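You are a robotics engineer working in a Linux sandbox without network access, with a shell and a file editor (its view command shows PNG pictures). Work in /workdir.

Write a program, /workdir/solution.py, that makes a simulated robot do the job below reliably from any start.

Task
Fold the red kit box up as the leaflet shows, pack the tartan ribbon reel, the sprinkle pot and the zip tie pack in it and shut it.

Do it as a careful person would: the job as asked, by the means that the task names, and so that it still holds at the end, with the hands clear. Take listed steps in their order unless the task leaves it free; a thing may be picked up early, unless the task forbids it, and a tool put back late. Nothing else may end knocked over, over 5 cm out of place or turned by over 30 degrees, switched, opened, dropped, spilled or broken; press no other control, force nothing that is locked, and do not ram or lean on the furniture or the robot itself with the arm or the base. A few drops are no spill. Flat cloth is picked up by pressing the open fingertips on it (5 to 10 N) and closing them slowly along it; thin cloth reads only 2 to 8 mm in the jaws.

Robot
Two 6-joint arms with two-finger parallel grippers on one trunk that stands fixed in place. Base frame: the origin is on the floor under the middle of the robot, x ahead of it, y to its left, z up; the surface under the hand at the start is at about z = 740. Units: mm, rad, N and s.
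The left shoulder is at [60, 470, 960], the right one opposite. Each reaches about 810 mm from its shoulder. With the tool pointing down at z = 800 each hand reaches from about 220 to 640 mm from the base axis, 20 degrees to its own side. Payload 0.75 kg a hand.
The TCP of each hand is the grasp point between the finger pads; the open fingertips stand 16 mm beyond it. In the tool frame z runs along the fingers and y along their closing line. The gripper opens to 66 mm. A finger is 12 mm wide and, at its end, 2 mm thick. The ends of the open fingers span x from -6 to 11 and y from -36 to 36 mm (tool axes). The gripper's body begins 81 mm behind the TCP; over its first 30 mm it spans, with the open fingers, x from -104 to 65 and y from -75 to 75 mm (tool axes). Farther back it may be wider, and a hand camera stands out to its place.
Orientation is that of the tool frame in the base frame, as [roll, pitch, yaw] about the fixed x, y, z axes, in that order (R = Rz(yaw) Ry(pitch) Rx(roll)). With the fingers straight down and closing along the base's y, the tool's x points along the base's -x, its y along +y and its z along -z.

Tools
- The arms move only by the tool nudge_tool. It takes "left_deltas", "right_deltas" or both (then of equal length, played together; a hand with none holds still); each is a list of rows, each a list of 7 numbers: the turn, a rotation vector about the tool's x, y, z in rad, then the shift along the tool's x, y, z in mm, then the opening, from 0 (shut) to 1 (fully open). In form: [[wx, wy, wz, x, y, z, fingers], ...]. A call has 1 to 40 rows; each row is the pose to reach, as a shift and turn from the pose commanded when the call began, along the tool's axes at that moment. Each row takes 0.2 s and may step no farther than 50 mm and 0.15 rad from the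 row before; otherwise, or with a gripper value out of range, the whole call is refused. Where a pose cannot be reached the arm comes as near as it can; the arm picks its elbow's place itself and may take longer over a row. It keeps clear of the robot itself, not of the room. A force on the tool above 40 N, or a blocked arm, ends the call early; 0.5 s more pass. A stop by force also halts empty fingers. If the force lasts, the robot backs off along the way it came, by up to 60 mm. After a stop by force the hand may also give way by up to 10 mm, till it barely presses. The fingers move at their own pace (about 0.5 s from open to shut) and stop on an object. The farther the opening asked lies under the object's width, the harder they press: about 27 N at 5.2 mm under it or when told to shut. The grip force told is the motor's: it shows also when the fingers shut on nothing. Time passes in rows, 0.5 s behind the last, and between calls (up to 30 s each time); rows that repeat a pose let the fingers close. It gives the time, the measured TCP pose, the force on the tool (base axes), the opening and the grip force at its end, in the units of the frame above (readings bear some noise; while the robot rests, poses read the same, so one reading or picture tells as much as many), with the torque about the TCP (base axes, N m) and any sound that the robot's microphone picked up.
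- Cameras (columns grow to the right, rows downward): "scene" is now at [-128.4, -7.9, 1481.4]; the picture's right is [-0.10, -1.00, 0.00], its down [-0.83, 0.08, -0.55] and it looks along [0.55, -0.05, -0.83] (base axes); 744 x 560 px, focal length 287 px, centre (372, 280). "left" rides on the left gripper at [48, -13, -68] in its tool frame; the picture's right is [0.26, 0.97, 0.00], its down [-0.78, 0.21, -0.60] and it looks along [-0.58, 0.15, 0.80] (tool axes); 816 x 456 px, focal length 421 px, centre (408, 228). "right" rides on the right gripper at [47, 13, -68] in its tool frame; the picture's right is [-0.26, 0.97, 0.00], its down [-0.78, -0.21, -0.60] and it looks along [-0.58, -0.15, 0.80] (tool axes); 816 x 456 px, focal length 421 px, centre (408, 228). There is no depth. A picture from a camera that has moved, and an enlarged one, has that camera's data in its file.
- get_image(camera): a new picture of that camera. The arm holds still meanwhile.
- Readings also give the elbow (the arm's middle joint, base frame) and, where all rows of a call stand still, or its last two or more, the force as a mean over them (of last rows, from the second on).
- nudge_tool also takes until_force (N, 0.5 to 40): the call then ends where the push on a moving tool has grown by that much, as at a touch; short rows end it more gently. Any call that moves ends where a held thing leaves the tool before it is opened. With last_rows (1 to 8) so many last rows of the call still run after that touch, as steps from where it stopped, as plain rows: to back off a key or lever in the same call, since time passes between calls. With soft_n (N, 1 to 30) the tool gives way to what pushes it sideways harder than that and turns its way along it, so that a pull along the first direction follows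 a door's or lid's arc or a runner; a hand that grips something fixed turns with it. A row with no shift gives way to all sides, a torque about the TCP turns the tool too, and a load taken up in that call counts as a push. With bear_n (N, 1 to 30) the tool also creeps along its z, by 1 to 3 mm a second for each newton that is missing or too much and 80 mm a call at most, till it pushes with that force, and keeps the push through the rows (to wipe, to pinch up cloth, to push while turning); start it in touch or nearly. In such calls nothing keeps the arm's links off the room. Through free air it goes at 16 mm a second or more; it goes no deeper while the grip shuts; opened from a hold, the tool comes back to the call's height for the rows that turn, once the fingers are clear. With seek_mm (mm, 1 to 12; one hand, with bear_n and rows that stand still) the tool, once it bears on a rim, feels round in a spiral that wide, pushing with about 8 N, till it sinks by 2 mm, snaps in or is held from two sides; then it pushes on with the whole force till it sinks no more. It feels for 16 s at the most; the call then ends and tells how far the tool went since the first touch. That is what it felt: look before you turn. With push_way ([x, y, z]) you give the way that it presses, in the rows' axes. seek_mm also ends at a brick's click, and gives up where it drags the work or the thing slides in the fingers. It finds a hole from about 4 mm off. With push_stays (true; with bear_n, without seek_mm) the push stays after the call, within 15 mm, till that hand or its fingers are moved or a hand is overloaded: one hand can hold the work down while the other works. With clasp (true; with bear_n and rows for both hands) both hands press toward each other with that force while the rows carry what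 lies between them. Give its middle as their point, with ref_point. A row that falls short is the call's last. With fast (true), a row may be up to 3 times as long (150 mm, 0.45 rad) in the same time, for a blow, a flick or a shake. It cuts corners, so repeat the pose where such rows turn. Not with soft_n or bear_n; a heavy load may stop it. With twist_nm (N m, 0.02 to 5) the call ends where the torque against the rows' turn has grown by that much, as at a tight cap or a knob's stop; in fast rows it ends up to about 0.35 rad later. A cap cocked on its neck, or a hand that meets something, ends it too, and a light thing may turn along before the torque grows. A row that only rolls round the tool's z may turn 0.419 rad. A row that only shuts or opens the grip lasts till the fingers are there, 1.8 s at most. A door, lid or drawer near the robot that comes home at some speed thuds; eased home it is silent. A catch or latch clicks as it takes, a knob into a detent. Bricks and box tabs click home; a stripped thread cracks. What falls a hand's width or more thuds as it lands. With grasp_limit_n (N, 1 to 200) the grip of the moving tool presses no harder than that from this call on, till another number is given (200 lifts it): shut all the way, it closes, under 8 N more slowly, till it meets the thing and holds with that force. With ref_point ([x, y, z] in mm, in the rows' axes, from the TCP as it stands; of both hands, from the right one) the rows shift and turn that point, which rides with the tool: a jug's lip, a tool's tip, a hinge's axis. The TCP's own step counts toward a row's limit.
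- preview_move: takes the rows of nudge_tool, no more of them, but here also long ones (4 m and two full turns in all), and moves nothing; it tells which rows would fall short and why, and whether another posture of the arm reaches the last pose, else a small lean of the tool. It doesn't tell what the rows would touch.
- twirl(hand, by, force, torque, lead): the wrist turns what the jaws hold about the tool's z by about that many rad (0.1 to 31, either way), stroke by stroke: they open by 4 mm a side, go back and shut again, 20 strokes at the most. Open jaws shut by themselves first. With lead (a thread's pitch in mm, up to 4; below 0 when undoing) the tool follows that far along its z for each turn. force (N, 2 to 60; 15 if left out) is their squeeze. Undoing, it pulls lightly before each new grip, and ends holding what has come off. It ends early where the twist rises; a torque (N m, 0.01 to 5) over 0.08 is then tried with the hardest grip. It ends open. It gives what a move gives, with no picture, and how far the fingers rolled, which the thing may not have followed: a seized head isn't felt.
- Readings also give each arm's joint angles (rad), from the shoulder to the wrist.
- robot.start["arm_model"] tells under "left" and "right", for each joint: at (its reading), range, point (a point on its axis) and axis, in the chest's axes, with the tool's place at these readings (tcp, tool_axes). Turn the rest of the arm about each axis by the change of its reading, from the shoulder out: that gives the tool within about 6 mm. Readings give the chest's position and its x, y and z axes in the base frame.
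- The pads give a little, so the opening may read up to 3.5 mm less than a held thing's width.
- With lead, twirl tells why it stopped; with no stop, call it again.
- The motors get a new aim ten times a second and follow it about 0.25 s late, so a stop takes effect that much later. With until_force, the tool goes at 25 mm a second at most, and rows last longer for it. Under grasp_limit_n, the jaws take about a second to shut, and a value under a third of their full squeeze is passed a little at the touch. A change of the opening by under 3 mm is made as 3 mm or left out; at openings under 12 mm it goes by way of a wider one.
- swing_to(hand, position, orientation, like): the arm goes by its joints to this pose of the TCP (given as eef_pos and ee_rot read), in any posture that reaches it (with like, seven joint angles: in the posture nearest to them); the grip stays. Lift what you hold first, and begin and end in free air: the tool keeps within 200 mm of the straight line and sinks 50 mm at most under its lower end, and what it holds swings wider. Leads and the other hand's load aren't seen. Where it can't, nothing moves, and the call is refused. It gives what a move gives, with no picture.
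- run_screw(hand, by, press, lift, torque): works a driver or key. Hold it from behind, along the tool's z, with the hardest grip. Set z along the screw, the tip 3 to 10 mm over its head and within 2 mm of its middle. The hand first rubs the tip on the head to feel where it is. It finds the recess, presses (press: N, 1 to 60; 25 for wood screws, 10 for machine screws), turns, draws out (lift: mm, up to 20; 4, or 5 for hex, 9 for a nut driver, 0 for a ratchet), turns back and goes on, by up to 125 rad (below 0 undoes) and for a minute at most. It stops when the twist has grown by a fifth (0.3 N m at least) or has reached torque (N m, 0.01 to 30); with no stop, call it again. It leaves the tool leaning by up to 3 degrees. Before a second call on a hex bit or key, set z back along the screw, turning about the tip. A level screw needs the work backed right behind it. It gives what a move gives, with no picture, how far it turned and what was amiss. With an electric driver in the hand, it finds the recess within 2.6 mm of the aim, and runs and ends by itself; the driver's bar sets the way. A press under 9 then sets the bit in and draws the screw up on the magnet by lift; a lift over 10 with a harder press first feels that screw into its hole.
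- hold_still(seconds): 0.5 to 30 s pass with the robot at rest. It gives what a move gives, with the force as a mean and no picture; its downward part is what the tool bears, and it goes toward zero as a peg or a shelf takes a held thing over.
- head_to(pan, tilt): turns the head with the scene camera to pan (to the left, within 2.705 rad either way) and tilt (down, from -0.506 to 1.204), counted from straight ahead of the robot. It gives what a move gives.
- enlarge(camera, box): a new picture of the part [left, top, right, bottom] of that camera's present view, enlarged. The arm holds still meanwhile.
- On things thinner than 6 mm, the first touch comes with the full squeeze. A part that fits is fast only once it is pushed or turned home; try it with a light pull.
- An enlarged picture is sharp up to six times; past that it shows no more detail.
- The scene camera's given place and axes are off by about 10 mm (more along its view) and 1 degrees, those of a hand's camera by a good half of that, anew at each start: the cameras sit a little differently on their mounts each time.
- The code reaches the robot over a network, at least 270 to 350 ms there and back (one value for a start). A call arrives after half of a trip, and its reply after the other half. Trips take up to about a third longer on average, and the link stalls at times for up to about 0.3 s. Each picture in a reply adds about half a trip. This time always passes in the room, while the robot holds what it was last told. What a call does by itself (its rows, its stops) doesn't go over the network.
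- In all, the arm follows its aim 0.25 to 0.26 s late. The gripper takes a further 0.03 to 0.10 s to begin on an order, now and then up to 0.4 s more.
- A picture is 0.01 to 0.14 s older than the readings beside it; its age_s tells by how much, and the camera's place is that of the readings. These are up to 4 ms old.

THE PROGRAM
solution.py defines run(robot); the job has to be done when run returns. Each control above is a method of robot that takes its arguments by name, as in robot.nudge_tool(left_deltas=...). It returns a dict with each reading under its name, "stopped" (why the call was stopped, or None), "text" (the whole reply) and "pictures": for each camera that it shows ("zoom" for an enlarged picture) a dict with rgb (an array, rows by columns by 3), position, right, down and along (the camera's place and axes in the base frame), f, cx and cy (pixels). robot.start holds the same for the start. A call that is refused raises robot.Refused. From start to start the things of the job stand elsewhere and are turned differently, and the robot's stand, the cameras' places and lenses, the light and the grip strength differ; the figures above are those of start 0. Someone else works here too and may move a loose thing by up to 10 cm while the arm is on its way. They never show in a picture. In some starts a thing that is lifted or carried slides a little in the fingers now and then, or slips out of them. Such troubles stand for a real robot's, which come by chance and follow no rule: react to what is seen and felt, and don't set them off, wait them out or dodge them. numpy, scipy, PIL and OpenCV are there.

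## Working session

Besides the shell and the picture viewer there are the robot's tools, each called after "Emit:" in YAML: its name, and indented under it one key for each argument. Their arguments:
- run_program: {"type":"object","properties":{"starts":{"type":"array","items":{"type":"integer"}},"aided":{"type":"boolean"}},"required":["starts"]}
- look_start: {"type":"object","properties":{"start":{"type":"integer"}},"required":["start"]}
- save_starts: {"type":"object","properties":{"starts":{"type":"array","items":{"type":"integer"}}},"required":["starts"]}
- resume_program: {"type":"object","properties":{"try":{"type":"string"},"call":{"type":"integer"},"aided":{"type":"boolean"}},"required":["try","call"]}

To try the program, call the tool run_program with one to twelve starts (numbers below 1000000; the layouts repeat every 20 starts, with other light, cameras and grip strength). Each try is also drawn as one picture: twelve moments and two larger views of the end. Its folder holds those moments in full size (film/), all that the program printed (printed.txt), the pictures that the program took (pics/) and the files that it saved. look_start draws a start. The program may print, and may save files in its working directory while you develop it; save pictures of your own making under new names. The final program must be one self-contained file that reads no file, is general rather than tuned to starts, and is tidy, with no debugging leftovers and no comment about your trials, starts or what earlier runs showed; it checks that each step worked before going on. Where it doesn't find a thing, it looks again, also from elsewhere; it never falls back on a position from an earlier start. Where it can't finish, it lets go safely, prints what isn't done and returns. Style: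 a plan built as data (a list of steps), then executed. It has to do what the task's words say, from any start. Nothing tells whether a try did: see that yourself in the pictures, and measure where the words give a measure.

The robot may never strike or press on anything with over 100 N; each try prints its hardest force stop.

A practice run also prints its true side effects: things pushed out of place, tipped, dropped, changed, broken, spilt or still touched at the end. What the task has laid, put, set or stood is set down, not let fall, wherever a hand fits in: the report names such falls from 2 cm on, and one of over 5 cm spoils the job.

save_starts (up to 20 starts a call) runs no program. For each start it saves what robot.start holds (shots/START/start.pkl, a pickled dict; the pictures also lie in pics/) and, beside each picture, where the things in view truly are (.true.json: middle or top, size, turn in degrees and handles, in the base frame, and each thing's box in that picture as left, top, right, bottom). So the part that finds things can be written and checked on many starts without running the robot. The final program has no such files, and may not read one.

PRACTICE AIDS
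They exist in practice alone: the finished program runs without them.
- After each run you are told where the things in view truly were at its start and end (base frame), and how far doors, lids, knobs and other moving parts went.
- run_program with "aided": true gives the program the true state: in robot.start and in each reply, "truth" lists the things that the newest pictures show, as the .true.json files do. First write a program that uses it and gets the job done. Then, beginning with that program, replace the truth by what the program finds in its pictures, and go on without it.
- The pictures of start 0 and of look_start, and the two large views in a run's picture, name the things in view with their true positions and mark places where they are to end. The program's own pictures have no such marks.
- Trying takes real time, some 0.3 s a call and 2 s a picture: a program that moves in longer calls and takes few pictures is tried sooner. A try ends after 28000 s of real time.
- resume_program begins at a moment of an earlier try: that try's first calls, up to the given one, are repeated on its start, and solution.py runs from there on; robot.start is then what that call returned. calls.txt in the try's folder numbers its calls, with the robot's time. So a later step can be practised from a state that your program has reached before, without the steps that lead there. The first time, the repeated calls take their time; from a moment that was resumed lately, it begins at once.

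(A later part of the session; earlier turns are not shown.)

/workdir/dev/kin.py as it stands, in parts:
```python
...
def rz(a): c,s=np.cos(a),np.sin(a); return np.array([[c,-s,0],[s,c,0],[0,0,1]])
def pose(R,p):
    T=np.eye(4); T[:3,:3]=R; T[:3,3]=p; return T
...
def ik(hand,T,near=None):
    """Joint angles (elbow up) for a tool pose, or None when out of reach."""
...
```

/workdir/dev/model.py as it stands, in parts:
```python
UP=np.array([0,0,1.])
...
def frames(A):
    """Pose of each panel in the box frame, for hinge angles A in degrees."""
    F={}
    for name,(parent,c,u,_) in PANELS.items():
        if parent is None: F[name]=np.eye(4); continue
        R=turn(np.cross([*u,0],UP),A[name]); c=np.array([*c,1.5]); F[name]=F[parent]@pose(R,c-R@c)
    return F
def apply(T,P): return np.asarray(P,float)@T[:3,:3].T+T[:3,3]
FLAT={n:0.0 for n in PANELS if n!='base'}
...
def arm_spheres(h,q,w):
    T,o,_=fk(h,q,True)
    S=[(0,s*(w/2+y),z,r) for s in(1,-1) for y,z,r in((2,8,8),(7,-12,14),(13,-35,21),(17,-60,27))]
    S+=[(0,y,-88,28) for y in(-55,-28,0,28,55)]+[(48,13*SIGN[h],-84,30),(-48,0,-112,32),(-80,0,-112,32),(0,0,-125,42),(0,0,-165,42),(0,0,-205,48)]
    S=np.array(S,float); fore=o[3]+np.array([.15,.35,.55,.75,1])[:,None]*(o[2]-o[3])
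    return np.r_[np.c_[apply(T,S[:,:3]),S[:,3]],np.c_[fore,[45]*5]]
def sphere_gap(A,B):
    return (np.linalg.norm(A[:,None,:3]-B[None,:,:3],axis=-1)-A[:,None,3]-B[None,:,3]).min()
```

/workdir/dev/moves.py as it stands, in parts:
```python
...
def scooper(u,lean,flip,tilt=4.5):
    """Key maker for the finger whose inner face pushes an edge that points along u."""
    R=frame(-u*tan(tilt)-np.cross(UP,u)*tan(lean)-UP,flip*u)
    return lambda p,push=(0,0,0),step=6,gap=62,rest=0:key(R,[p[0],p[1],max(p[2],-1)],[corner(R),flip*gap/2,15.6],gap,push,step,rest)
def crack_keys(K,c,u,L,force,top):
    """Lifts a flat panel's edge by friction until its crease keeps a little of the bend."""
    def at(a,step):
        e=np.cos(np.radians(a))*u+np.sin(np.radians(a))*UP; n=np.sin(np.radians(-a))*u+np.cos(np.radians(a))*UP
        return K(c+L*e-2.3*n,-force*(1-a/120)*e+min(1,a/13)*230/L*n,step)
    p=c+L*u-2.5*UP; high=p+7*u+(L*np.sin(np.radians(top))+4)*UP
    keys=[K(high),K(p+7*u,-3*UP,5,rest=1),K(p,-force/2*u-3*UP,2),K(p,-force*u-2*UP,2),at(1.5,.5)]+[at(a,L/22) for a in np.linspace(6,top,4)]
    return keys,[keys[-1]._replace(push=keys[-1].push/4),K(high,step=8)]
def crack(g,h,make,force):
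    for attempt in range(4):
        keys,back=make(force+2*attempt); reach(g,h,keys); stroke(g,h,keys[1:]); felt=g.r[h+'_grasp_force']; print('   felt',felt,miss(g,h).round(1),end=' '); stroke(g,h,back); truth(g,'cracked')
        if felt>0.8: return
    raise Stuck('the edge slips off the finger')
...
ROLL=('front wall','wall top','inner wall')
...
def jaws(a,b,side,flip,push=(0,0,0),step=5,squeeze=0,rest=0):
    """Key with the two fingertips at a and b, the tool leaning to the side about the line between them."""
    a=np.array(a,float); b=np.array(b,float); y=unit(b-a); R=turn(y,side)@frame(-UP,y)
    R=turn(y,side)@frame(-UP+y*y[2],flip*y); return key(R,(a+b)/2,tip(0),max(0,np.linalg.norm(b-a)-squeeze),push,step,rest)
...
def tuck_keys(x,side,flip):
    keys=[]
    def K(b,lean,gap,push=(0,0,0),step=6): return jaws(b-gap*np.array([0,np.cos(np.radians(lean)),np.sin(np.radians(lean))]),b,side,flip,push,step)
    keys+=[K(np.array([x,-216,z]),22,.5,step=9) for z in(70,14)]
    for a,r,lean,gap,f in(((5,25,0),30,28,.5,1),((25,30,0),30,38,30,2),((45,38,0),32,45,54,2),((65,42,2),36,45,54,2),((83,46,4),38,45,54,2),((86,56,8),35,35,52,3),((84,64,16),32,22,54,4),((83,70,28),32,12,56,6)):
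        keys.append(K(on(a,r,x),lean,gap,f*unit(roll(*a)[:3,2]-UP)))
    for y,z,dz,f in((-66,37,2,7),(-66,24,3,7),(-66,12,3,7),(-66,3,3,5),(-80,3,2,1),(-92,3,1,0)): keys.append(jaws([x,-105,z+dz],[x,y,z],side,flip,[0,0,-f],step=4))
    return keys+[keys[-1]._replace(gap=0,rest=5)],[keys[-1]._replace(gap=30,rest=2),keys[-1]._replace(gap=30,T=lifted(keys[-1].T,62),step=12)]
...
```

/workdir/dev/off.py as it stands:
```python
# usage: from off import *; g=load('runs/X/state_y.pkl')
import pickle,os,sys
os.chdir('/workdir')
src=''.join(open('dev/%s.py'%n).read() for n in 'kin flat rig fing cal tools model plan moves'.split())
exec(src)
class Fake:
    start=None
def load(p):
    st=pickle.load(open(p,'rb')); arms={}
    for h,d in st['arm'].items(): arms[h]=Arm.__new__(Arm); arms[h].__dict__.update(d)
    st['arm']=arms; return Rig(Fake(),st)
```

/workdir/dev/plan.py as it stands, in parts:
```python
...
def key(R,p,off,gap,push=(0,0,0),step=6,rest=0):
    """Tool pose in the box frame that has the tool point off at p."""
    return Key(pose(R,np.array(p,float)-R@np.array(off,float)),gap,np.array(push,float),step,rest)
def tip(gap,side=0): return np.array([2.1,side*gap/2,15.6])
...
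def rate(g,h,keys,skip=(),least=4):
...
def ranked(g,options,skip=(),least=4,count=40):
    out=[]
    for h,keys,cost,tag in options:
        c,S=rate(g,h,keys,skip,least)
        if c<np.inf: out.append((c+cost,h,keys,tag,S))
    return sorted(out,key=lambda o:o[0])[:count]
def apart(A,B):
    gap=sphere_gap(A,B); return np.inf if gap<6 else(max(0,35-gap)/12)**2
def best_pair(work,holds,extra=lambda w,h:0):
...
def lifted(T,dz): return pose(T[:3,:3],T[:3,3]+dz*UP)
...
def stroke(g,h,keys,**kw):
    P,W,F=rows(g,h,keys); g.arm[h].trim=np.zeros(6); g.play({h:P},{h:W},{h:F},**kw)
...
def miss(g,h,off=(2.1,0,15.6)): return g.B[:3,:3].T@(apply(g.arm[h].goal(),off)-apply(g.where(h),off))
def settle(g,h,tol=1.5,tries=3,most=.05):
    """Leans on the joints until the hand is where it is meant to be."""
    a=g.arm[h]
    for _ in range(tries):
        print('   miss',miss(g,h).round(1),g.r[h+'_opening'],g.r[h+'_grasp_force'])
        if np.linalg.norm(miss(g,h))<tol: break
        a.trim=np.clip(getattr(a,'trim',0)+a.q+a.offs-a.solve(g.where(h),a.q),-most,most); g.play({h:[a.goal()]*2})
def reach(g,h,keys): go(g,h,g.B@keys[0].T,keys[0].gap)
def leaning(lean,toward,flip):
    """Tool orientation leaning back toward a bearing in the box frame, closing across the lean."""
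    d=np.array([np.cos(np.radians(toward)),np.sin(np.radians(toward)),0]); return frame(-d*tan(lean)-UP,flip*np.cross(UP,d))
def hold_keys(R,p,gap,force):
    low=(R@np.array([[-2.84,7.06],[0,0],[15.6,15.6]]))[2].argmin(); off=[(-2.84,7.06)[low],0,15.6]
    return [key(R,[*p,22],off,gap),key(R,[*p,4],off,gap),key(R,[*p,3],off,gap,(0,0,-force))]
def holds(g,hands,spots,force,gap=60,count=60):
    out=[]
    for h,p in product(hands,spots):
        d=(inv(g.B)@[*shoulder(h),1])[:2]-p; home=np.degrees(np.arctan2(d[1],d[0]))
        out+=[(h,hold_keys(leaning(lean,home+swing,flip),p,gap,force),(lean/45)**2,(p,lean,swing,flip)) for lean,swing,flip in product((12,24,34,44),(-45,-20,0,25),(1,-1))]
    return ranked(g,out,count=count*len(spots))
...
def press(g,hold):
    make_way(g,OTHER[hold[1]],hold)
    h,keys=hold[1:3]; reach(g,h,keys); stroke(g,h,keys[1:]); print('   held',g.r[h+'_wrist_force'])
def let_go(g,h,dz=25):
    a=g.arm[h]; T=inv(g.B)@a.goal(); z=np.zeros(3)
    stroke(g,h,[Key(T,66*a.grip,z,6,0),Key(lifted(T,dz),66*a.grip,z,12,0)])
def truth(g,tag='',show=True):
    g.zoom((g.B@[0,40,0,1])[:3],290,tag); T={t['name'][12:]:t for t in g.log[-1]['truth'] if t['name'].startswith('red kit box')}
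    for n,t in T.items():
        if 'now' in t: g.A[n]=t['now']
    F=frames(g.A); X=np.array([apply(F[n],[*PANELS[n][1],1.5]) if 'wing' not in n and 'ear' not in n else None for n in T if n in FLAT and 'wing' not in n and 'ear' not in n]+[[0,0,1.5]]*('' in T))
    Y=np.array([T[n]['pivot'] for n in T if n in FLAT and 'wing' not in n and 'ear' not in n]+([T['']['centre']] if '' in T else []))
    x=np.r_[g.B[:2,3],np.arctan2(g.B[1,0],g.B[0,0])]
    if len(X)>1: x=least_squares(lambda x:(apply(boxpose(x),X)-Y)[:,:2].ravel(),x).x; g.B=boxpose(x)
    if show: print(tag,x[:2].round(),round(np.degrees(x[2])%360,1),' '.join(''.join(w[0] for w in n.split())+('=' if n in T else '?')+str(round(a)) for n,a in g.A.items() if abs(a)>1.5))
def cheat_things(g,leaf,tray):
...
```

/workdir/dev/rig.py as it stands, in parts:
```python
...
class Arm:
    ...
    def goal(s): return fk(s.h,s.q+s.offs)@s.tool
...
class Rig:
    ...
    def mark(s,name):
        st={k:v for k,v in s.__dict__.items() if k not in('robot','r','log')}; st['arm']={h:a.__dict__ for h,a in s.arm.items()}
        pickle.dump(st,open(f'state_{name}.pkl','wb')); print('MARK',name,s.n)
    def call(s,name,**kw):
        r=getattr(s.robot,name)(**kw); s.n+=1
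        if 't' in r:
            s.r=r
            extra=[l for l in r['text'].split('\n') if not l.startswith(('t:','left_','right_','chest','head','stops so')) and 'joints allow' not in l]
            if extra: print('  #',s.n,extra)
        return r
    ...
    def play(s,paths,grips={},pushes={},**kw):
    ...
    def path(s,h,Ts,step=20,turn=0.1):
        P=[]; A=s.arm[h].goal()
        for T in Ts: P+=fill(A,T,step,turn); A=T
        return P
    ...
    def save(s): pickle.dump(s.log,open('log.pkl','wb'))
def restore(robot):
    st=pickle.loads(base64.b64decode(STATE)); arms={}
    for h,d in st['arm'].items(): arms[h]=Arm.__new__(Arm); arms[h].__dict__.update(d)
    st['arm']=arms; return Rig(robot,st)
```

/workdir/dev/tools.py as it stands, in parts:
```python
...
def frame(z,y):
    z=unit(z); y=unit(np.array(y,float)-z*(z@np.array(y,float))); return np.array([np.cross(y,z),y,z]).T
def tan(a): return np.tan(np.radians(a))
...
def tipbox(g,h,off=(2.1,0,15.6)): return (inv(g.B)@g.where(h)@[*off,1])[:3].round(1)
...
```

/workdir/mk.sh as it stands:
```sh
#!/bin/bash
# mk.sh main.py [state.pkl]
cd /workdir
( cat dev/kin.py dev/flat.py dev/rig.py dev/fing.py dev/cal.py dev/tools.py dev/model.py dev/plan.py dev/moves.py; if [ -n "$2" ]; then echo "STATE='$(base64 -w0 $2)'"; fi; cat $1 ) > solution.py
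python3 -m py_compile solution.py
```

View /workdir/pics/m.png

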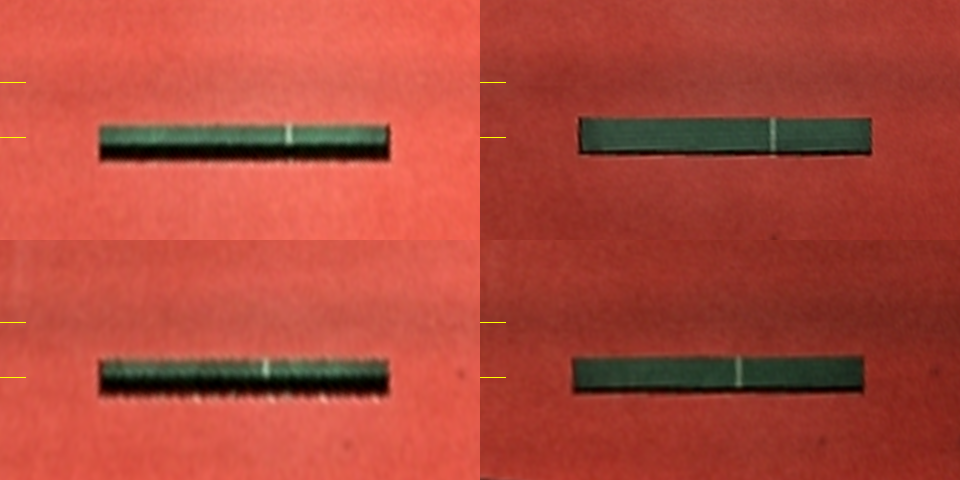

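```bash
cd /workdir && cat > dev/e17.py <<'E'
def run(robot):
    g=restore(robot); a=g.arm['left']
    try:
        for n in(14,9,6):
            g.play({'left':[a.goal()]*8},grasp_limit_n=n); print(n,g.r['left_opening'],g.r['left_grasp_force'],end=' '); truth(g,'')
        g.play({'left':[a.goal()]*6},grasp_limit_n=12); let_go(g,'right'); S=arm_spheres('left',a.q+a.offs,10); opts=[]
        for x,lean,toward,flip in product((60,75,-60,-75),(20,30,40,50),range(0,360,30),(1,-1)):
            K=[k._replace(T=lifted(k.T,52)) for k in hold_keys(leaning(lean,toward,flip),(x,-98.5),0,15)]; opts.append(('right',K,(lean/30)**2,(x,lean,toward,flip)))
        R=ranked(g,opts,ROLL+tuple(n for n in FLAT if 'ear' in n),count=400); R=sorted(R,key=lambda o:o[0]+apart(o[4],S)); o=R[0]; print(o[0],o[3],sphere_gap(o[4],S))
        reach(g,'right',o[2]); stroke(g,'right',o[2][1:2]); settle(g,'right'); truth(g,'touch'); stroke(g,'right',o[2][2:]); truth(g,'pressed'); let_go(g,'right')
        stroke(g,'left',tuck_keys(0,0,-1)[1],grasp_limit_n=200); truth(g,'out'); g.mark('front')
    except Stuck as e: print('STUCK',e)
    finally: g.save()
E
./mk.sh dev/e17.py runs/056_start14/state_pinched.pkl
```

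```text
(no output)
```

Emit:
resume_program:
  try: "056_start14"
  call: 205
  aided: true

```text
start 14: the program ran to its end; ended at 687 s after 10 calls; force stops 0; side effects: kit box front is still touched; kit box inner is still touched; picture: runs/057_start14/film.png
truly, at the start (base frame, mm): red kit box middle [374.0, -83.0, 741.0], turned -180.0 degrees; tartan ribbon reel middle [309.0, 228.0, 756.0], turned -92.0 degrees; red kit box inside top [374.0, -85.0, 743.0], turned -180.0 degrees; sprinkle pot middle [394.0, 225.0, 757.0], turned -92.0 degrees; zip tie pack middle [479.0, 222.0, 754.0], turned -92.0 degrees; towel middle [480.0, 433.0, 761.0], its own corners [[614.0, 447.0, 742.0], [541.0, 495.0, 741.0], [345.0, 369.0, 763.0], [471.0, 448.0, 783.0]], 21% lying open; trims tray middle [399.0, 225.0, 746.0], turned -92.0 degrees; red kit box front wall middle [373.0, 44.0, 741.0], turned to -0.0 degrees (shut 90.0, open 0.0); red kit box right side middle [252.0, -84.0, 741.0], turned to 0.0 degrees (shut 90.0, open 0.0); red kit box wall top middle [373.0, 73.0, 741.0], turned to -0.0 degrees (shut 90.0, open 0.0); red kit box right front ear middle [251.0, 44.0, 741.0], turned to -0.0 degrees (shut 90.0, open 0.0); red kit box left side middle [496.0, -83.0, 741.0], turned to 0.0 degrees (shut 90.0, open 0.0); red kit box inner wall middle [373.0, 101.0, 741.0], turned to 0.0 degrees (shut 90.0, open 0.0); red kit box back wall middle [375.0, -211.0, 741.0], turned to -0.0 degrees (shut 90.0, open 0.0); red kit box left front ear middle [495.0, 45.0, 741.0], turned to -0.0 degrees (shut 90.0, open 0.0); red kit box right back ear middle [253.0, -211.0, 741.0], turned to 0.0 degrees (shut 90.0, open 0.0)
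truly, at the end (base frame, mm): red kit box middle [380.0, -92.0, 741.0], turned 179.0 degrees; tartan ribbon reel middle [309.0, 228.0, 756.0], turned -92.0 degrees; red kit box inside top [380.0, -94.0, 743.0], turned 179.0 degrees; sprinkle pot middle [394.0, 225.0, 757.0], turned -92.0 degrees; zip tie pack middle [479.0, 222.0, 754.0], turned -92.0 degrees; red kit box front wall middle [382.0, 9.0, 767.0], turned to 90.3 degrees (shut 90.0, open 0.0); red kit box inner wall middle [382.0, 3.0, 769.0], turned to 104.2 degrees (shut 90.0, open 0.0); red kit box wall top middle [382.0, 5.0, 793.0], turned to 76.1 degrees (shut 90.0, open 0.0); red kit box right front ear middle [315.0, 7.0, 767.0], turned to 89.8 degrees (shut 90.0, open 0.0); red kit box right side middle [284.0, -91.0, 767.0], turned to 90.0 degrees (shut 90.0, open 0.0); red kit box left side middle [476.0, -94.0, 767.0], turned to 91.4 degrees (shut 90.0, open 0.0); red kit box right back ear middle [311.0, -191.0, 767.0], turned to 87.2 degrees (shut 90.0, open 0.0); red kit box left back ear middle [446.0, -194.0, 766.0], turned to 86.0 degrees (shut 90.0, open 0.0); trims tray middle [399.0, 225.0, 746.0], turned -92.0 degrees; red kit box back wall middle [378.0, -220.0, 742.0], turned to 0.0 degrees (shut 90.0, open 0.0); leaflet middle [682.0, -47.0, 873.0], turned -91.0 degrees
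truly, parts that move: red kit box front wall turns from 90 (shut) to 0 (open) degrees: -0 at the start, -0 to 90.5 on the way, 90.3 at the end; red kit box right side turns from 90 (shut) to 0 (open) degrees: 0 at the start, 0 to 91.9 on the way, 90 at the end; red kit box wall top turns from 90 (shut) to 0 (open) degrees: -0 at the start, -0.2 to 97.4 on the way, 76.1 at the end; red kit box right front ear turns from 90 (shut) to 0 (open) degrees: -0 at the start, -31.6 to 144.3 on the way, 89.8 at the end; red kit box left side turns from 90 (shut) to 0 (open) degrees: 0 at the start, 0 to 160.6 on the way, 91.4 at the end; red kit box inner wall turns from 90 (shut) to 0 (open) degrees: 0 at the start, -0.1 to 110.9 on the way, 104.2 at the end; red kit box back wall turns from 90 (shut) to 0 (open) degrees: -0 at the start, -0 to 0.2 on the way, 0 at the end; red kit box left front ear turns from 90 (shut) to 0 (open) degrees: -0 at the start, -77.7 to 150.4 on the way, 89.8 at the end
14 9.0 14.6  [378. -92.] 179.4 fw=90 wt=71 iw=109 rs=90 rfe=90 rbe=87 ls=91 lfe=90 lbe=86
9 9.1 10.0  [378. -92.] 179.4 fw=90 wt=72 iw=108 rs=90 rfe=90 rbe=87 ls=91 lfe=90 lbe=86
6 9.3 7.2  [378. -92.] 179.4 fw=90 wt=75 iw=106 rs=90 rfe=90 rbe=87 ls=91 lfe=90 lbe=86
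0.4444444444444444 (60, 20, 0, 1) -24.942443272091502
  # 215 ['right hand out of reach, approached as far as the arm can: row 20 (row 20: the arm would meet the other arm; short by 32.0 mm and 0.035 rad)', 'the left forearm leant on something, up to 7 N']
STUCK halted
```

```bash
cd /workdir && cat > dev/e17.py <<'E'
def run(robot):
    g=restore(robot); a=g.arm['left']
    try:
        for n in(6,4,3,2):
            g.play({'left':[a.goal()]*10},grasp_limit_n=n); print(n,g.r['left_opening'],g.r['left_grasp_force'],end=' '); truth(g,'')
        stroke(g,'left',tuck_keys(0,0,-1)[1][:1]); truth(g,'open')
        stroke(g,'left',tuck_keys(0,0,-1)[1][1:],grasp_limit_n=200); truth(g,'out')
        K=[k._replace(T=lifted(k.T,51)) for k in hold_keys(jaws([0,-105,3],[0,-92,3],0,-1).T[:3,:3]@rz(0),(0,-98.5),0,18)]
        stroke(g,'left',[K[0]._replace(rest=3)]); stroke(g,'left',K[1:]); print(tipbox(g,'left')); truth(g,'pressed'); let_go(g,'left'); let_go(g,'right'); truth(g,'done'); g.mark('front')
    except Stuck as e: print('STUCK',e)
    finally: g.save()
E
./mk.sh dev/e17.py runs/056_start14/state_pinched.pkl
```

```text
(no output)
```

Emit:
resume_program:
  try: "056_start14"
  call: 205
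  aided: true

```text
start 14: the program ran to its end; ended at 687 s after 18 calls; force stops 0; side effects: none; picture: runs/058_start14/film.png
truly, at the start (base frame, mm): red kit box middle [374.0, -83.0, 741.0], turned -180.0 degrees; tartan ribbon reel middle [309.0, 228.0, 756.0], turned -92.0 degrees; red kit box inside top [374.0, -85.0, 743.0], turned -180.0 degrees; sprinkle pot middle [394.0, 225.0, 757.0], turned -92.0 degrees; zip tie pack middle [479.0, 222.0, 754.0], turned -92.0 degrees; towel middle [480.0, 433.0, 761.0], its own corners [[614.0, 447.0, 742.0], [541.0, 495.0, 741.0], [345.0, 369.0, 763.0], [471.0, 448.0, 783.0]], 21% lying open; trims tray middle [399.0, 225.0, 746.0], turned -92.0 degrees; red kit box front wall middle [373.0, 44.0, 741.0], turned to -0.0 degrees (shut 90.0, open 0.0); red kit box right side middle [252.0, -84.0, 741.0], turned to 0.0 degrees (shut 90.0, open 0.0); red kit box wall top middle [373.0, 73.0, 741.0], turned to -0.0 degrees (shut 90.0, open 0.0); red kit box right front ear middle [251.0, 44.0, 741.0], turned to -0.0 degrees (shut 90.0, open 0.0); red kit box left side middle [496.0, -83.0, 741.0], turned to 0.0 degrees (shut 90.0, open 0.0); red kit box inner wall middle [373.0, 101.0, 741.0], turned to 0.0 degrees (shut 90.0, open 0.0); red kit box back wall middle [375.0, -211.0, 741.0], turned to -0.0 degrees (shut 90.0, open 0.0); red kit box left front ear middle [495.0, 45.0, 741.0], turned to -0.0 degrees (shut 90.0, open 0.0); red kit box right back ear middle [253.0, -211.0, 741.0], turned to 0.0 degrees (shut 90.0, open 0.0)
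truly, at the end (base frame, mm): red kit box middle [377.0, -93.0, 741.0], turned 179.0 degrees; tartan ribbon reel middle [309.0, 228.0, 756.0], turned -92.0 degrees; red kit box inside top [377.0, -94.0, 743.0], turned 179.0 degrees; sprinkle pot middle [394.0, 225.0, 757.0], turned -92.0 degrees; zip tie pack middle [479.0, 222.0, 754.0], turned -92.0 degrees; red kit box wall top middle [379.0, 6.0, 793.0], turned to 81.5 degrees (shut 90.0, open 0.0); red kit box right back ear middle [308.0, -191.0, 767.0], turned to 87.2 degrees (shut 90.0, open 0.0); red kit box inner wall middle [379.0, 2.0, 768.0], turned to 97.6 degrees (shut 90.0, open 0.0); red kit box front wall middle [379.0, 9.0, 767.0], turned to 89.5 degrees (shut 90.0, open 0.0); red kit box back wall middle [376.0, -220.0, 742.0], turned to 0.0 degrees (shut 90.0, open 0.0); red kit box left back ear middle [444.0, -194.0, 766.0], turned to 86.0 degrees (shut 90.0, open 0.0); red kit box right side middle [281.0, -91.0, 767.0], turned to 90.0 degrees (shut 90.0, open 0.0); red kit box left side middle [473.0, -94.0, 767.0], turned to 91.4 degrees (shut 90.0, open 0.0); red kit box lid middle [374.0, -342.0, 742.0], turned to -0.0 degrees (shut 90.0, open 0.0); red kit box right lid wing middle [262.0, -344.0, 742.0], turned to 0.0 degrees (shut 90.0, open 0.0); red kit box left lid wing middle [487.0, -347.0, 742.0], turned to 0.1 degrees (shut 90.0, open 0.0)
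truly, parts that move: red kit box front wall turns from 90 (shut) to 0 (open) degrees: -0 at the start, -0 to 90.4 on the way, 89.5 at the end; red kit box right side turns from 90 (shut) to 0 (open) degrees: 0 at the start, 0 to 90.1 on the way, 90 at the end; red kit box wall top turns from 90 (shut) to 0 (open) degrees: -0 at the start, -0 to 81.5 on the way, 81.5 at the end; red kit box right front ear turns from 90 (shut) to 0 (open) degrees: -0 at the start, -0 to 89.6 on the way, 89.6 at the end; red kit box left side turns from 90 (shut) to 0 (open) degrees: 0 at the start, 0 to 91.4 on the way, 91.4 at the end; red kit box inner wall turns from 90 (shut) to 0 (open) degrees: 0 at the start, 0 to 110.9 on the way, 97.6 at the end; red kit box back wall turns from 90 (shut) to 0 (open) degrees: -0 at the start, -0 to -0 on the way, 0 at the end; red kit box left front ear turns from 90 (shut) to 0 (open) degrees: -0 at the start, -0 to -0 on the way, -0 at the end
6 9.4 7.2  [378. -92.] 179.4 fw=90 wt=73 iw=107 rs=90 rfe=90 rbe=87 ls=91 lfe?90 lbe?86
4 9.6 4.3  [378. -92.] 179.4 fw=90 wt=79 iw=102 rs=90 rfe?90 rbe=87 ls=91 lfe?90 lbe?86
3 9.6 3.8  [378. -92.] 179.4 fw=90 wt=80 iw=101 rs=90 rfe?90 rbe=87 ls=91 lfe?90 lbe?86
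2 9.6 4.6  [378. -92.] 179.4 fw=90 wt=80 iw=100 rs=90 rfe=90 rbe=87 ls=91 lfe?90 lbe?86
open [378. -92.] 179.3 fw=90 wt=80 iw=99 rs=90 rfe?90 rbe=87 ls=91 lfe?90 lbe?86
out [378. -92.] 179.3 fw=90 wt=80 iw=99 rs=90 rfe?90 rbe=87 ls=91 lfe?90 lbe?86
  # 219 ['heard: click, click']
[  4.4 -99.4  53.1]
pressed [378. -92.] 179.3 fw=90 wt=82 iw=98 rs=90 rfe?90 rbe=87 ls=91 lfe?90 lbe?86
done [378. -93.] 179.2 fw=90 wt=82 iw=98 rs=90 rfe?90 rbe=87 ls=91 lfe?90 lbe?86
MARK front 223
```

```bash
cd /workdir
cat > dev/lid.py <<'E'
BACK=('back wall','lid','lid flap')
LIDDED=BACK+('left lid wing','right lid wing')
def chain(*a): return frames({**FLAT,**dict(zip(BACK,a))})
def raise_keys(x,lean,flip,set_):
    u=np.array([0,1.,0]); K=scooper(u,lean,flip,35); z=K([0,0,0]).T[:3,2]
    def at(t,depth,step=9):
        F=chain(t,.62*t,set_)['lid flap']; e=F[:3,1]
        return K(apply(F,[x,389,0])+depth*(z if 1.62*t+set_<55 else -e),step=step)
    keys=[K([x,402,40]),K([x,402,-1],-3*UP,6,rest=1),K([x,380,-1],-3*u-2*UP,3),K([x,372,3],-2*u,3)]+[at(t,d) for t,d in((6,22),(12,30),(20,32),(28,32),(38,32),(48,32),(58,32),(68,32),(76,32))]
    back=[at(t,32,14) for t in(66,56,46,36,28)]
    return keys+[keys[-1]._replace(rest=10)],back+[back[-1]._replace(T=pose(back[-1].T[:3,:3],back[-1].T[:3,3]-45*z))]
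def raise_lid(g):
    u=np.array([0,1.,0]); scoop=lambda x,lean,flip,force=16:crack_keys(scooper(u,lean,flip),np.array([x,346,1.5]),u,43,force,32)
    work=[('right',sum(scoop(*t),[]),(t[1]/4)**2+(t[0]/60)**2,t) for t in product((0,-30,30),(0,4,-4),(1,-1))]
    w,hold=best_pair(ranked(g,work,BACK),holds(g,['left'],[(x,y) for x in(0,30) for y in(-40,-10)],21),lambda w,h:((w[0]-h[0][0])/20)**2)
    press(g,hold); truth(g,'held'); crack(g,'right',lambda force:scoop(*w[3],force),16)
    t=ranked(g,[('right',sum(raise_keys(*t,10),[]),(t[1]/15)**2+(t[0]/60)**2,t) for t in product((0,-30,30),(0,12,-12),(1,-1))],LIDDED)[0]; print(t[0],t[3])
    K,back=raise_keys(*t[3],g.A['lid flap']); reach(g,'right',K)
    for a,b in((1,4),(4,6),(6,9),(9,14)): stroke(g,'right',K[a:b]); truth(g,str(b))
    stroke(g,'right',back); truth(g,'raised')
def grip_key(g,name,angle,p,way,flip,gap,back=0,A={},step=7,rest=0):
    """Key that has the fingers on both faces of a panel, pointing along way, with the tips at p of the flat blank."""
    way=np.array(way,float); k=key(frame(way,flip*UP),np.array([*p,1.5])-back*way,tip(0),gap,step=step,rest=rest)
    return k._replace(T=frames({**g.A,**A,name:angle})[name]@k.T)
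def wing_keys(g,side,flip,tilt,top=150):
    s=1 if side=='right' else -1; name=side+' lid wing'; now=g.A[name]
    K=lambda a,gap,back=0,**kw:grip_key(g,name,a,(s*123,310),(s*tan(tilt),-1,0),flip,gap,back,**kw)
    return [K(now,44,50),K(now,44),K(now,0,rest=3)]+[K(a,0,step=9) for a in np.linspace(now,top,11)[1:]],[K(a,0,step=12) for a in np.linspace(top,.63*top-5,5)[1:]]+[K(.63*top-5,20,rest=2),K(.63*top-5,20,50,step=12)]
def fold_wing(g,side):
    t=ranked(g,[('right',sum(wing_keys(g,side,*t),[]),(t[1]/15)**2,t) for t in product((1,-1),(0,-12))],LIDDED)[0]; print(t[0],t[3])
    K,back=wing_keys(g,side,*t[3]); reach(g,'right',K)
    for a,b in((1,3),(3,6),(6,10),(10,13)): stroke(g,'right',K[a:b]); print(g.r['right_opening'],miss(g,'right').round(),end=' '); truth(g,str(b))
    g.call('hold_still',seconds=10); stroke(g,'right',back); truth(g,side+' wing')
E
sed -i 's#dev/moves.py;#dev/moves.py dev/lid.py;#' mk.sh; sed -i "s/plan moves'/plan moves lid'/" dev/off.py
cat > dev/e18.py <<'E'
def run(robot):
    g=restore(robot)
    try:
        raise_lid(g); g.mark('raised')
        for s in('right','left'): fold_wing(g,s); g.mark(s+'wing')
    except Stuck as e: print('STUCK',e)
    finally: g.save()
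E
cat > /tmp/t.py <<'E'
import sys; sys.path.insert(0,'/workdir/dev')
from off import *
g=load('runs/058_start14/state_front.pkl')
u=np.array([0,1.,0]); scoop=lambda x,lean,flip,force=16:crack_keys(scooper(u,lean,flip),np.array([x,346,1.5]),u,43,force,32)
print([(round(o[0],1),o[3]) for o in ranked(g,[('right',sum(scoop(*t),[]),0,t) for t in product((0,),(0,4,-4),(1,-1))],BACK)])
print([(round(o[0],1),o[3]) for o in ranked(g,[('right',sum(raise_keys(*t,10),[]),0,t) for t in product((0,),(0,12,-12),(1,-1))],LIDDED)])
print([(round(o[0],1),o[3]) for o in holds(g,['left'],[(0,-40)],21)[:3]])
for bw,l in((37,22),(49,35),(30,10)):
  g.A.update({'back wall':bw,'lid':l,'lid flap':10})
  for side in('left','right'):
    for flip in(1,-1):
        K=sum(wing_keys(g,side,flip,0),[]); Q=np.array([ik('right',g.B@k.T) for k in K]); print(bw,side,flip,'cam out' if K[0].T[0,0]*K[0].T[0,3]>0 else 'cam in',round(rate(g,'right',K,LIDDED)[0],1),Q[[1,5,9,12]][:,[2,4,5]].round(1).tolist())
E
python3 /tmp/t.py
```

```text
[(0.0, (0, 4, -1)), (np.float64(0.0), (0, 0, -1)), (np.float64(0.3), (0, -4, -1))]
[(np.float64(0.0), (0, 0, -1)), (np.float64(0.0), (0, 12, -1)), (np.float64(0.2), (0, -12, -1))]
[(np.float64(2.2), ((0, -40), 12, -20, -1)), (np.float64(2.8), ((0, -40), 12, -20, 1)), (np.float64(3.3), ((0, -40), 24, -20, -1))]
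37 left 1 cam in 0.1 [[1.6, 1.2, -0.1], [1.6, 1.1, -0.9], [1.8, 1.1, -1.9], [1.9, 1.1, -2.8]]
37 left -1 cam out inf [[1.6, 1.1, 3.0], [1.7, 1.1, 2.3], [1.8, 1.1, 1.2], [1.9, 1.1, 0.4]]
37 right 1 cam out 0.0 [[2.5, 0.9, -0.2], [2.5, 0.9, 0.7], [2.4, 0.9, 1.8], [2.3, 1.0, 2.5]]
37 right -1 cam in inf [[2.5, 0.9, 3.0], [2.5, 0.9, -2.4], [2.4, 0.9, -1.4], [2.3, 1.0, -0.7]]
49 left 1 cam in 0.0 [[1.3, 1.4, 0.4], [1.3, 1.4, -0.3], [1.4, 1.3, -1.3], [1.5, 1.3, -2.1]]
49 left -1 cam out inf [[1.3, 1.3, -2.7], [1.3, 1.4, 2.8], [1.4, 1.3, 1.8], [1.5, 1.3, 1.0]]
49 right 1 cam out inf [[2.1, 1.1, 0.8], [2.1, 1.1, 1.6], [2.0, 1.1, 2.6], [2.0, 1.1, -3.0]]
49 right -1 cam in 0.0 [[2.2, 1.1, -2.3], [2.1, 1.1, -1.5], [2.0, 1.1, -0.5], [2.0, 1.1, 0.2]]
30 left 1 cam in inf [[1.7, 1.2, -0.6], [1.7, 1.2, -1.3], [1.9, 1.2, -2.4], [2.0, 1.2, 3.0]]
30 left -1 cam out 0.1 [[1.7, 1.2, 2.5], [1.8, 1.2, 1.8], [1.9, 1.2, 0.7], [2.0, 1.2, -0.1]]
30 right 1 cam out 0.1 [[2.7, 1.1, -1.0], [2.6, 1.1, -0.1], [2.5, 1.1, 1.0], [2.5, 1.1, 1.8]]
30 right -1 cam in inf [[2.7, 1.1, 2.2], [2.6, 1.1, 3.1], [2.5, 1.1, -2.1], [2.5, 1.1, -1.4]]
```

```bash
cd /workdir && sed -i 's/product((1,-1),(0,-12))/product((1,-1),(-10,))/' dev/lid.py && ./mk.sh dev/e18.py runs/058_start14/state_front.pkl
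```

```text
(no output)
```

Emit:
resume_program:
  try: "058_start14"
  call: 223
  aided: true

```text
start 14: the program crashed; ended at 747 s after 20 calls; force stops 0; side effects: kit box is still touched; picture: runs/059_start14/film.png
truly, at the start (base frame, mm): red kit box middle [374.0, -83.0, 741.0], turned -180.0 degrees; tartan ribbon reel middle [309.0, 228.0, 756.0], turned -92.0 degrees; red kit box inside top [374.0, -85.0, 743.0], turned -180.0 degrees; sprinkle pot middle [394.0, 225.0, 757.0], turned -92.0 degrees; zip tie pack middle [479.0, 222.0, 754.0], turned -92.0 degrees; towel middle [480.0, 433.0, 761.0], its own corners [[614.0, 447.0, 742.0], [541.0, 495.0, 741.0], [345.0, 369.0, 763.0], [471.0, 448.0, 783.0]], 21% lying open; trims tray middle [399.0, 225.0, 746.0], turned -92.0 degrees; red kit box front wall middle [373.0, 44.0, 741.0], turned to -0.0 degrees (shut 90.0, open 0.0); red kit box right side middle [252.0, -84.0, 741.0], turned to 0.0 degrees (shut 90.0, open 0.0); red kit box wall top middle [373.0, 73.0, 741.0], turned to -0.0 degrees (shut 90.0, open 0.0); red kit box right front ear middle [251.0, 44.0, 741.0], turned to -0.0 degrees (shut 90.0, open 0.0); red kit box left side middle [496.0, -83.0, 741.0], turned to 0.0 degrees (shut 90.0, open 0.0); red kit box inner wall middle [373.0, 101.0, 741.0], turned to 0.0 degrees (shut 90.0, open 0.0); red kit box back wall middle [375.0, -211.0, 741.0], turned to -0.0 degrees (shut 90.0, open 0.0); red kit box left front ear middle [495.0, 45.0, 741.0], turned to -0.0 degrees (shut 90.0, open 0.0); red kit box right back ear middle [253.0, -211.0, 741.0], turned to 0.0 degrees (shut 90.0, open 0.0)
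truly, at the end (base frame, mm): red kit box middle [379.0, -91.0, 741.0], turned 180.0 degrees; tartan ribbon reel middle [309.0, 228.0, 756.0], turned -92.0 degrees; sprinkle pot middle [394.0, 225.0, 757.0], turned -92.0 degrees; zip tie pack middle [479.0, 222.0, 754.0], turned -92.0 degrees; red kit box inner wall middle [379.0, 4.0, 768.0], turned to 97.6 degrees (shut 90.0, open 0.0); red kit box front wall middle [379.0, 11.0, 767.0], turned to 89.5 degrees (shut 90.0, open 0.0); red kit box wall top middle [379.0, 7.0, 793.0], turned to 81.5 degrees (shut 90.0, open 0.0); red kit box left side middle [475.0, -91.0, 767.0], turned to 91.4 degrees (shut 90.0, open 0.0); red kit box right side middle [283.0, -91.0, 767.0], turned to 90.0 degrees (shut 90.0, open 0.0); red kit box left front ear middle [446.0, 7.0, 766.0], turned to 89.6 degrees (shut 90.0, open 0.0); red kit box right front ear middle [312.0, 7.0, 767.0], turned to 89.6 degrees (shut 90.0, open 0.0); red kit box left back ear middle [447.0, -191.0, 766.0], turned to 86.0 degrees (shut 90.0, open 0.0); red kit box right back ear middle [311.0, -191.0, 767.0], turned to 87.2 degrees (shut 90.0, open 0.0); red kit box back wall middle [379.0, -218.0, 741.0], turned to 0.0 degrees (shut 90.0, open 0.0); red kit box lid middle [379.0, -340.0, 741.0], turned to -0.0 degrees (shut 90.0, open 0.0); red kit box lid flap middle [379.0, -458.0, 742.0], turned to 0.4 degrees (shut 90.0, open 0.0)
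truly, parts that move: red kit box front wall turns from 90 (shut) to 0 (open) degrees: -0 at the start, -0 to 90.4 on the way, 89.5 at the end; red kit box right side turns from 90 (shut) to 0 (open) degrees: 0 at the start, 0 to 90.1 on the way, 90 at the end; red kit box wall top turns from 90 (shut) to 0 (open) degrees: -0 at the start, -0 to 81.5 on the way, 81.5 at the end; red kit box right front ear turns from 90 (shut) to 0 (open) degrees: -0 at the start, -0 to 89.6 on the way, 89.6 at the end; red kit box left side turns from 90 (shut) to 0 (open) degrees: 0 at the start, 0 to 91.4 on the way, 91.4 at the end; red kit box inner wall turns from 90 (shut) to 0 (open) degrees: 0 at the start, 0 to 110.9 on the way, 97.6 at the end; red kit box back wall turns from 90 (shut) to 0 (open) degrees: -0 at the start, -0 to 0.5 on the way, 0 at the end; red kit box left front ear turns from 90 (shut) to 0 (open) degrees: -0 at the start, -0 to 89.6 on the way, 89.6 at the end
  pair 1.2 r 0.0 (0,0,-1) l 1.1 ((0,-10),24,-20,1) gap 255
   held [4.4, -5.2, 26.5]
held [378. -93.] 179.2 fw=90 wt=82 iw=98 rs=90 rfe=90 rbe=87 ls=91 lfe?90 lbe=86
   felt 7.4 [-1.7 -3.3  0.4] cracked [378. -92.] 179.5 fw=90 wt=82 iw=98 rs=90 rfe=90 rbe=87 ls=91 lfe?90 lbe=86
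7.506560017151739e-07 (0, 0, -1)
4 [379. -92.] 179.7 fw=90 wt=82 iw=98 rs=90 rfe=90 rbe=87 ls=91 lfe?90 lbe=86
6 [379. -91.] 180.0 fw=90 wt=82 iw=98 rs=90 rfe=90 rbe=87 ls=91 lfe?90 lbe=86
9 [379. -91.] 180.0 fw=90 wt=82 iw=98 rs=90 rfe=90 rbe=87 ls=91 lfe?90 lbe=86
14 [379. -91.] 180.0 fw=90 wt=82 iw=98 rs=90 rfe=90 rbe=87 ls=91 lfe?90 lbe=86
raised [379. -91.] 180.0 fw=90 wt=82 iw=98 rs=90 rfe=90 rbe=87 ls=91 lfe?90 lbe=86
MARK raised 243
Traceback (most recent call last):
  File "solution.py", line 649, in run
    for s in('right','left'): fold_wing(g,s); g.mark(s+'wing')
                              ~~~~~~~~~^^^^^
  File "solution.py", line 640, in fold_wing
    t=ranked(g,[('right',sum(wing_keys(g,side,*t),[]),(t[1]/15)**2,t) for t in product((1,-1),(-10,))],LIDDED)[0]; print(t[0],t[3])
      ~~~~~~~~~~~~~~~~~~~~~~~~~~~~~~~~~~~~~~~~~~~~~~~~~~~~~~~~~~~~~~~~~~~~~~~~~~~~~~~~~~~~~~~~~~~~~~~~~~~~~~~~^^^
IndexError: list index out of range
```

```bash
cd /workdir && python3 - <<'E'
s=open('dev/lid.py').read()
a=s.index("def raise_keys"); b=s.index("def grip_key")
s=s[:a]+'''def lift_keys(x,lean,flip,force=11,top=52):
    u=np.array([0,1.,0]); K=scooper(u,lean,flip); c=np.array([x,101.7,1.5]); keys=crack_keys(K,c,u,287.3,force,top)[0][:4]
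    way=lambda a:np.array([0,np.cos(np.radians(a)),np.sin(np.radians(a))])
    keys[0]=K(c+294*u+40*UP)
    keys+=[K(c+287*way(a)-2.3*way(a+90),-force*way(a)+way(a+90),min(9,1+3*a)) for a in(.3,1,3,*np.linspace(7,top,8))]
    return keys,[K(c+287*way(top-6),-2*way(top),9),K(c+312*way(top-12),step=9)]
def raise_keys(g,x,lean,flip,top=40):
    K=scooper(np.array([0,1.,0]),lean,flip,35); z=K([0,0,0]).T[:3,2]; now=g.A['back wall']+g.A['lid']*.8
    def at(t,depth=32,step=11,rest=0):
        F=chain(min(t,90),max(t-90,0),0)['lid flap']; return K(apply(F,[x,389,0])+depth*(z if t<55 else -F[:3,1]),step=step,rest=rest)
    start=max(now-7,3); end=max(now,.63*(90+top)-26)-14
    keys=[at(start,-30),at(start,8)]+[at(t) for t in np.linspace(start+8,90+top,11)]
    return keys+[keys[-1]._replace(rest=15)],[at(t,step=16) for t in np.linspace(90+top,end,7)[1:]]+[at(end,-25,16)]
def raise_lid(g):
    work=[('right',sum(lift_keys(*t),[]),(t[1]/4)**2+(t[0]/60)**2,t) for t in product((0,-30,30),(0,4,-4),(1,-1))]
    w,hold=best_pair(ranked(g,work,LIDDED),holds(g,['left'],[(x,y) for x in(0,30) for y in(-40,-60)],21),lambda w,h:((w[0]-h[0][0])/20)**2)
    press(g,hold); truth(g,'held'); K,back=lift_keys(*w[3]); reach(g,'right',K)
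    for a,b in((1,8),(8,11),(11,15)): stroke(g,'right',K[a:b]); print(g.r['right_grasp_force'],end=' '); truth(g,str(b))
    stroke(g,'right',back); truth(g,'lifted')
    t=ranked(g,[('right',sum(raise_keys(g,*t),[]),(t[1]/15)**2+(t[0]/60)**2,t) for t in product((0,-30,30),(0,12,-12),(1,-1))],LIDDED)[0]; print(t[0],t[3])
    K,back=raise_keys(g,*t[3]); reach(g,'right',K)
    for a,b in((1,5),(5,9),(9,14)): stroke(g,'right',K[a:b]); truth(g,str(b))
    stroke(g,'right',back); truth(g,'raised')
'''+s[b:]
open('dev/lid.py','w').write(s)
s=open('dev/plan.py').read()
s=s.replace("for n,a in g.A.items() if abs(a)>1.5))","for n,a in g.A.items() if abs(a-g.__dict__.setdefault('shown',{}).get(n,0))>1.5)); g.shown.update({n:a for n,a in g.A.items() if abs(a-g.shown.get(n,0))>1.5})")
open('dev/plan.py','w').write(s)
E
cat > /tmp/t.py <<'E'
import sys; sys.path.insert(0,'/workdir/dev')
from off import *
g=load('runs/058_start14/state_front.pkl')
print([(round(o[0],1),o[3]) for o in ranked(g,[('right',sum(lift_keys(*t),[]),0,t) for t in product((0,),(0,4,-4),(1,-1))],LIDDED)])
g.A['back wall']=20
print([(round(o[0],1),o[3]) for o in ranked(g,[('right',sum(raise_keys(g,*t),[]),0,t) for t in product((0,),(0,12,-12),(1,-1))],LIDDED)])
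E
python3 /tmp/t.py; ./mk.sh dev/e18.py runs/058_start14/state_front.pkl
```

```text
[(0.0, (0, 4, -1)), (np.float64(0.0), (0, 0, -1)), (np.float64(0.3), (0, -4, -1))]
[(0.0, (0, 0, -1)), (0.0, (0, 12, -1)), (np.float64(0.0), (0, -12, -1))]
```

Emit:
resume_program:
  try: "058_start14"
  call: 223
  aided: true

```text
start 14: the program crashed; ended at 750 s after 22 calls; force stops 0; side effects: kit box is still touched; picture: runs/060_start14/film.png
truly, at the start (base frame, mm): red kit box middle [374.0, -83.0, 741.0], turned -180.0 degrees; tartan ribbon reel middle [309.0, 228.0, 756.0], turned -92.0 degrees; red kit box inside top [374.0, -85.0, 743.0], turned -180.0 degrees; sprinkle pot middle [394.0, 225.0, 757.0], turned -92.0 degrees; zip tie pack middle [479.0, 222.0, 754.0], turned -92.0 degrees; towel middle [480.0, 433.0, 761.0], its own corners [[614.0, 447.0, 742.0], [541.0, 495.0, 741.0], [345.0, 369.0, 763.0], [471.0, 448.0, 783.0]], 21% lying open; trims tray middle [399.0, 225.0, 746.0], turned -92.0 degrees; red kit box front wall middle [373.0, 44.0, 741.0], turned to -0.0 degrees (shut 90.0, open 0.0); red kit box right side middle [252.0, -84.0, 741.0], turned to 0.0 degrees (shut 90.0, open 0.0); red kit box wall top middle [373.0, 73.0, 741.0], turned to -0.0 degrees (shut 90.0, open 0.0); red kit box right front ear middle [251.0, 44.0, 741.0], turned to -0.0 degrees (shut 90.0, open 0.0); red kit box left side middle [496.0, -83.0, 741.0], turned to 0.0 degrees (shut 90.0, open 0.0); red kit box inner wall middle [373.0, 101.0, 741.0], turned to 0.0 degrees (shut 90.0, open 0.0); red kit box back wall middle [375.0, -211.0, 741.0], turned to -0.0 degrees (shut 90.0, open 0.0); red kit box left front ear middle [495.0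, 45.0, 741.0], turned to -0.0 degrees (shut 90.0, open 0.0); red kit box right back ear middle [253.0, -211.0, 741.0], turned to 0.0 degrees (shut 90.0, open 0.0)
truly, at the end (base frame, mm): red kit box middle [380.0, -88.0, 741.0], turned -180.0 degrees; tartan ribbon reel middle [309.0, 228.0, 756.0], turned -92.0 degrees; red kit box inside top [380.0, -90.0, 743.0], turned -180.0 degrees; sprinkle pot middle [394.0, 225.0, 757.0], turned -92.0 degrees; zip tie pack middle [479.0, 222.0, 754.0], turned -92.0 degrees; red kit box inner wall middle [379.0, 6.0, 768.0], turned to 97.6 degrees (shut 90.0, open 0.0); red kit box front wall middle [379.0, 14.0, 767.0], turned to 89.5 degrees (shut 90.0, open 0.0); red kit box wall top middle [379.0, 10.0, 793.0], turned to 81.5 degrees (shut 90.0, open 0.0); red kit box left front ear middle [446.0, 10.0, 766.0], turned to 89.6 degrees (shut 90.0, open 0.0); red kit box right front ear middle [312.0, 10.0, 767.0], turned to 89.6 degrees (shut 90.0, open 0.0); red kit box left side middle [475.0, -88.0, 767.0], turned to 91.4 degrees (shut 90.0, open 0.0); red kit box right side middle [283.0, -89.0, 767.0], turned to 90.0 degrees (shut 90.0, open 0.0); red kit box left back ear middle [447.0, -188.0, 766.0], turned to 85.9 degrees (shut 90.0, open 0.0); red kit box right back ear middle [312.0, -188.0, 767.0], turned to 87.2 degrees (shut 90.0, open 0.0); red kit box back wall middle [380.0, -216.0, 741.0], turned to -0.0 degrees (shut 90.0, open 0.0); red kit box lid flap middle [381.0, -455.0, 754.0], turned to 1.0 degrees (shut 90.0, open 0.0)
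truly, parts that move: red kit box front wall turns from 90 (shut) to 0 (open) degrees: -0 at the start, -0 to 89.5 on the way, 89.5 at the end; red kit box right side turns from 90 (shut) to 0 (open) degrees: 0 at the start, 0 to 90 on the way, 90 at the end; red kit box wall top turns from 90 (shut) to 0 (open) degrees: -0 at the start, -0 to 81.5 on the way, 81.5 at the end; red kit box right front ear turns from 90 (shut) to 0 (open) degrees: -0 at the start, -0 to 89.6 on the way, 89.6 at the end; red kit box left side turns from 90 (shut) to 0 (open) degrees: 0 at the start, 0 to 91.4 on the way, 91.4 at the end; red kit box inner wall turns from 90 (shut) to 0 (open) degrees: 0 at the start, 0 to 97.6 on the way, 97.6 at the end; red kit box back wall turns from 90 (shut) to 0 (open) degrees: -0 at the start, -0 to -0 on the way, -0 at the end; red kit box left front ear turns from 90 (shut) to 0 (open) degrees: -0 at the start, -0 to 89.6 on the way, 89.6 at the end
  pair 2.2 r 0.0 (0,0,-1) l 2.2 ((0,-40),12,-20,-1) gap 172
   held [0.0, 0.5, 24.7]
held [378. -93.] 179.3 fw=90 wt=82 iw=98 rs=90 rfe=90 rbe=87 ls=91 lfe?90 lbe=86
4.6 8 [378. -92.] 179.6 l=6
2.5 11 [379. -90.] 179.8 l=21 lf=3
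0.1 15 [379. -92.] 179.8 l=4 lf=1
lifted [379. -92.] 179.8 
0.0 (0, 0, -1)
5 [380. -88.] 180.3 
9 [380. -88.] 180.3 
14 [380. -88.] 180.3 
raised [380. -88.] 180.3 
MARK raised 245
Traceback (most recent call last):
  File "solution.py", line 655, in run
    for s in('right','left'): fold_wing(g,s); g.mark(s+'wing')
                              ~~~~~~~~~^^^^^
  File "solution.py", line 646, in fold_wing
    t=ranked(g,[('right',sum(wing_keys(g,side,*t),[]),(t[1]/15)**2,t) for t in product((1,-1),(-10,))],LIDDED)[0]; print(t[0],t[3])
      ~~~~~~~~~~~~~~~~~~~~~~~~~~~~~~~~~~~~~~~~~~~~~~~~~~~~~~~~~~~~~~~~~~~~~~~~~~~~~~~~~~~~~~~~~~~~~~~~~~~~~~~~^^^
IndexError: list index out of range
```

```bash
cd /workdir && python3 - <<'E'
s=open('dev/lid.py').read()
a=s.index("def lift_keys"); b=s.index("def raise_lid")
s=s[:a]+'''def lift_keys(x,lean,flip,force=11,top=30):
    u=np.array([0,1.,0]); K=scooper(u,lean,flip); c=np.array([x,152.7,1.5]); keys=crack_keys(K,c,u,236.3,force,top)[0][:4]
    way=lambda a:np.array([0,np.cos(np.radians(a)),np.sin(np.radians(a))])
    keys[0]=K(c+243*u+40*UP)
    keys+=[K(c+236*way(a)-2.3*way(a+90),-force*way(a)+way(a+90),min(9,1+3*a)) for a in(.3,1,3,*np.linspace(7,top,8))]
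    return keys,[K(c+236*way(top-8),-2*way(top),9),K(c+260*way(top-12),step=9)]
def raise_keys(g,x,lean,flip,top=30):
    K=scooper(np.array([0,1.,0]),lean,flip,35); z=K([0,0,0]).T[:3,2]; edge=apply(frames(g.A)['lid flap'],[x,389,0])
    def at(t,depth=45,step=11,rest=0):
        F=chain(min(t,90),max(t-90,0),0)['lid flap']; return K(apply(F,[x,389,0])+depth*(z if t<55 else -F[:3,1]),step=step,rest=rest)
    low=np.array([x,edge[1],max(edge[2]-25,-1)]); first=np.degrees(np.arcsin(min(1,(edge[2]+40)/287)))
    keys=[K(low+[0,22,50]),K(low+[0,22,0],-2*UP,rest=1),K(low-[0,18,0],-2*UP)]+[at(t) for t in np.linspace(first,90+top,11)]
    return keys+[keys[-1]._replace(rest=15)],[at(t,step=16) for t in np.linspace(90+top,45,7)[1:]]+[at(45,-25,16)]
'''+s[b:]
s=s.replace("for a,b in((1,5),(5,9),(9,14))","for a,b in((1,5),(5,7),(7,9),(9,11),(11,13),(13,15))").replace("for a,b in((1,8),(8,11),(11,15))","for a,b in((1,12),(12,15))")
open('dev/lid.py','w').write(s)
E
./mk.sh dev/e18.py runs/058_start14/state_front.pkl
```

```text
(no output)
```

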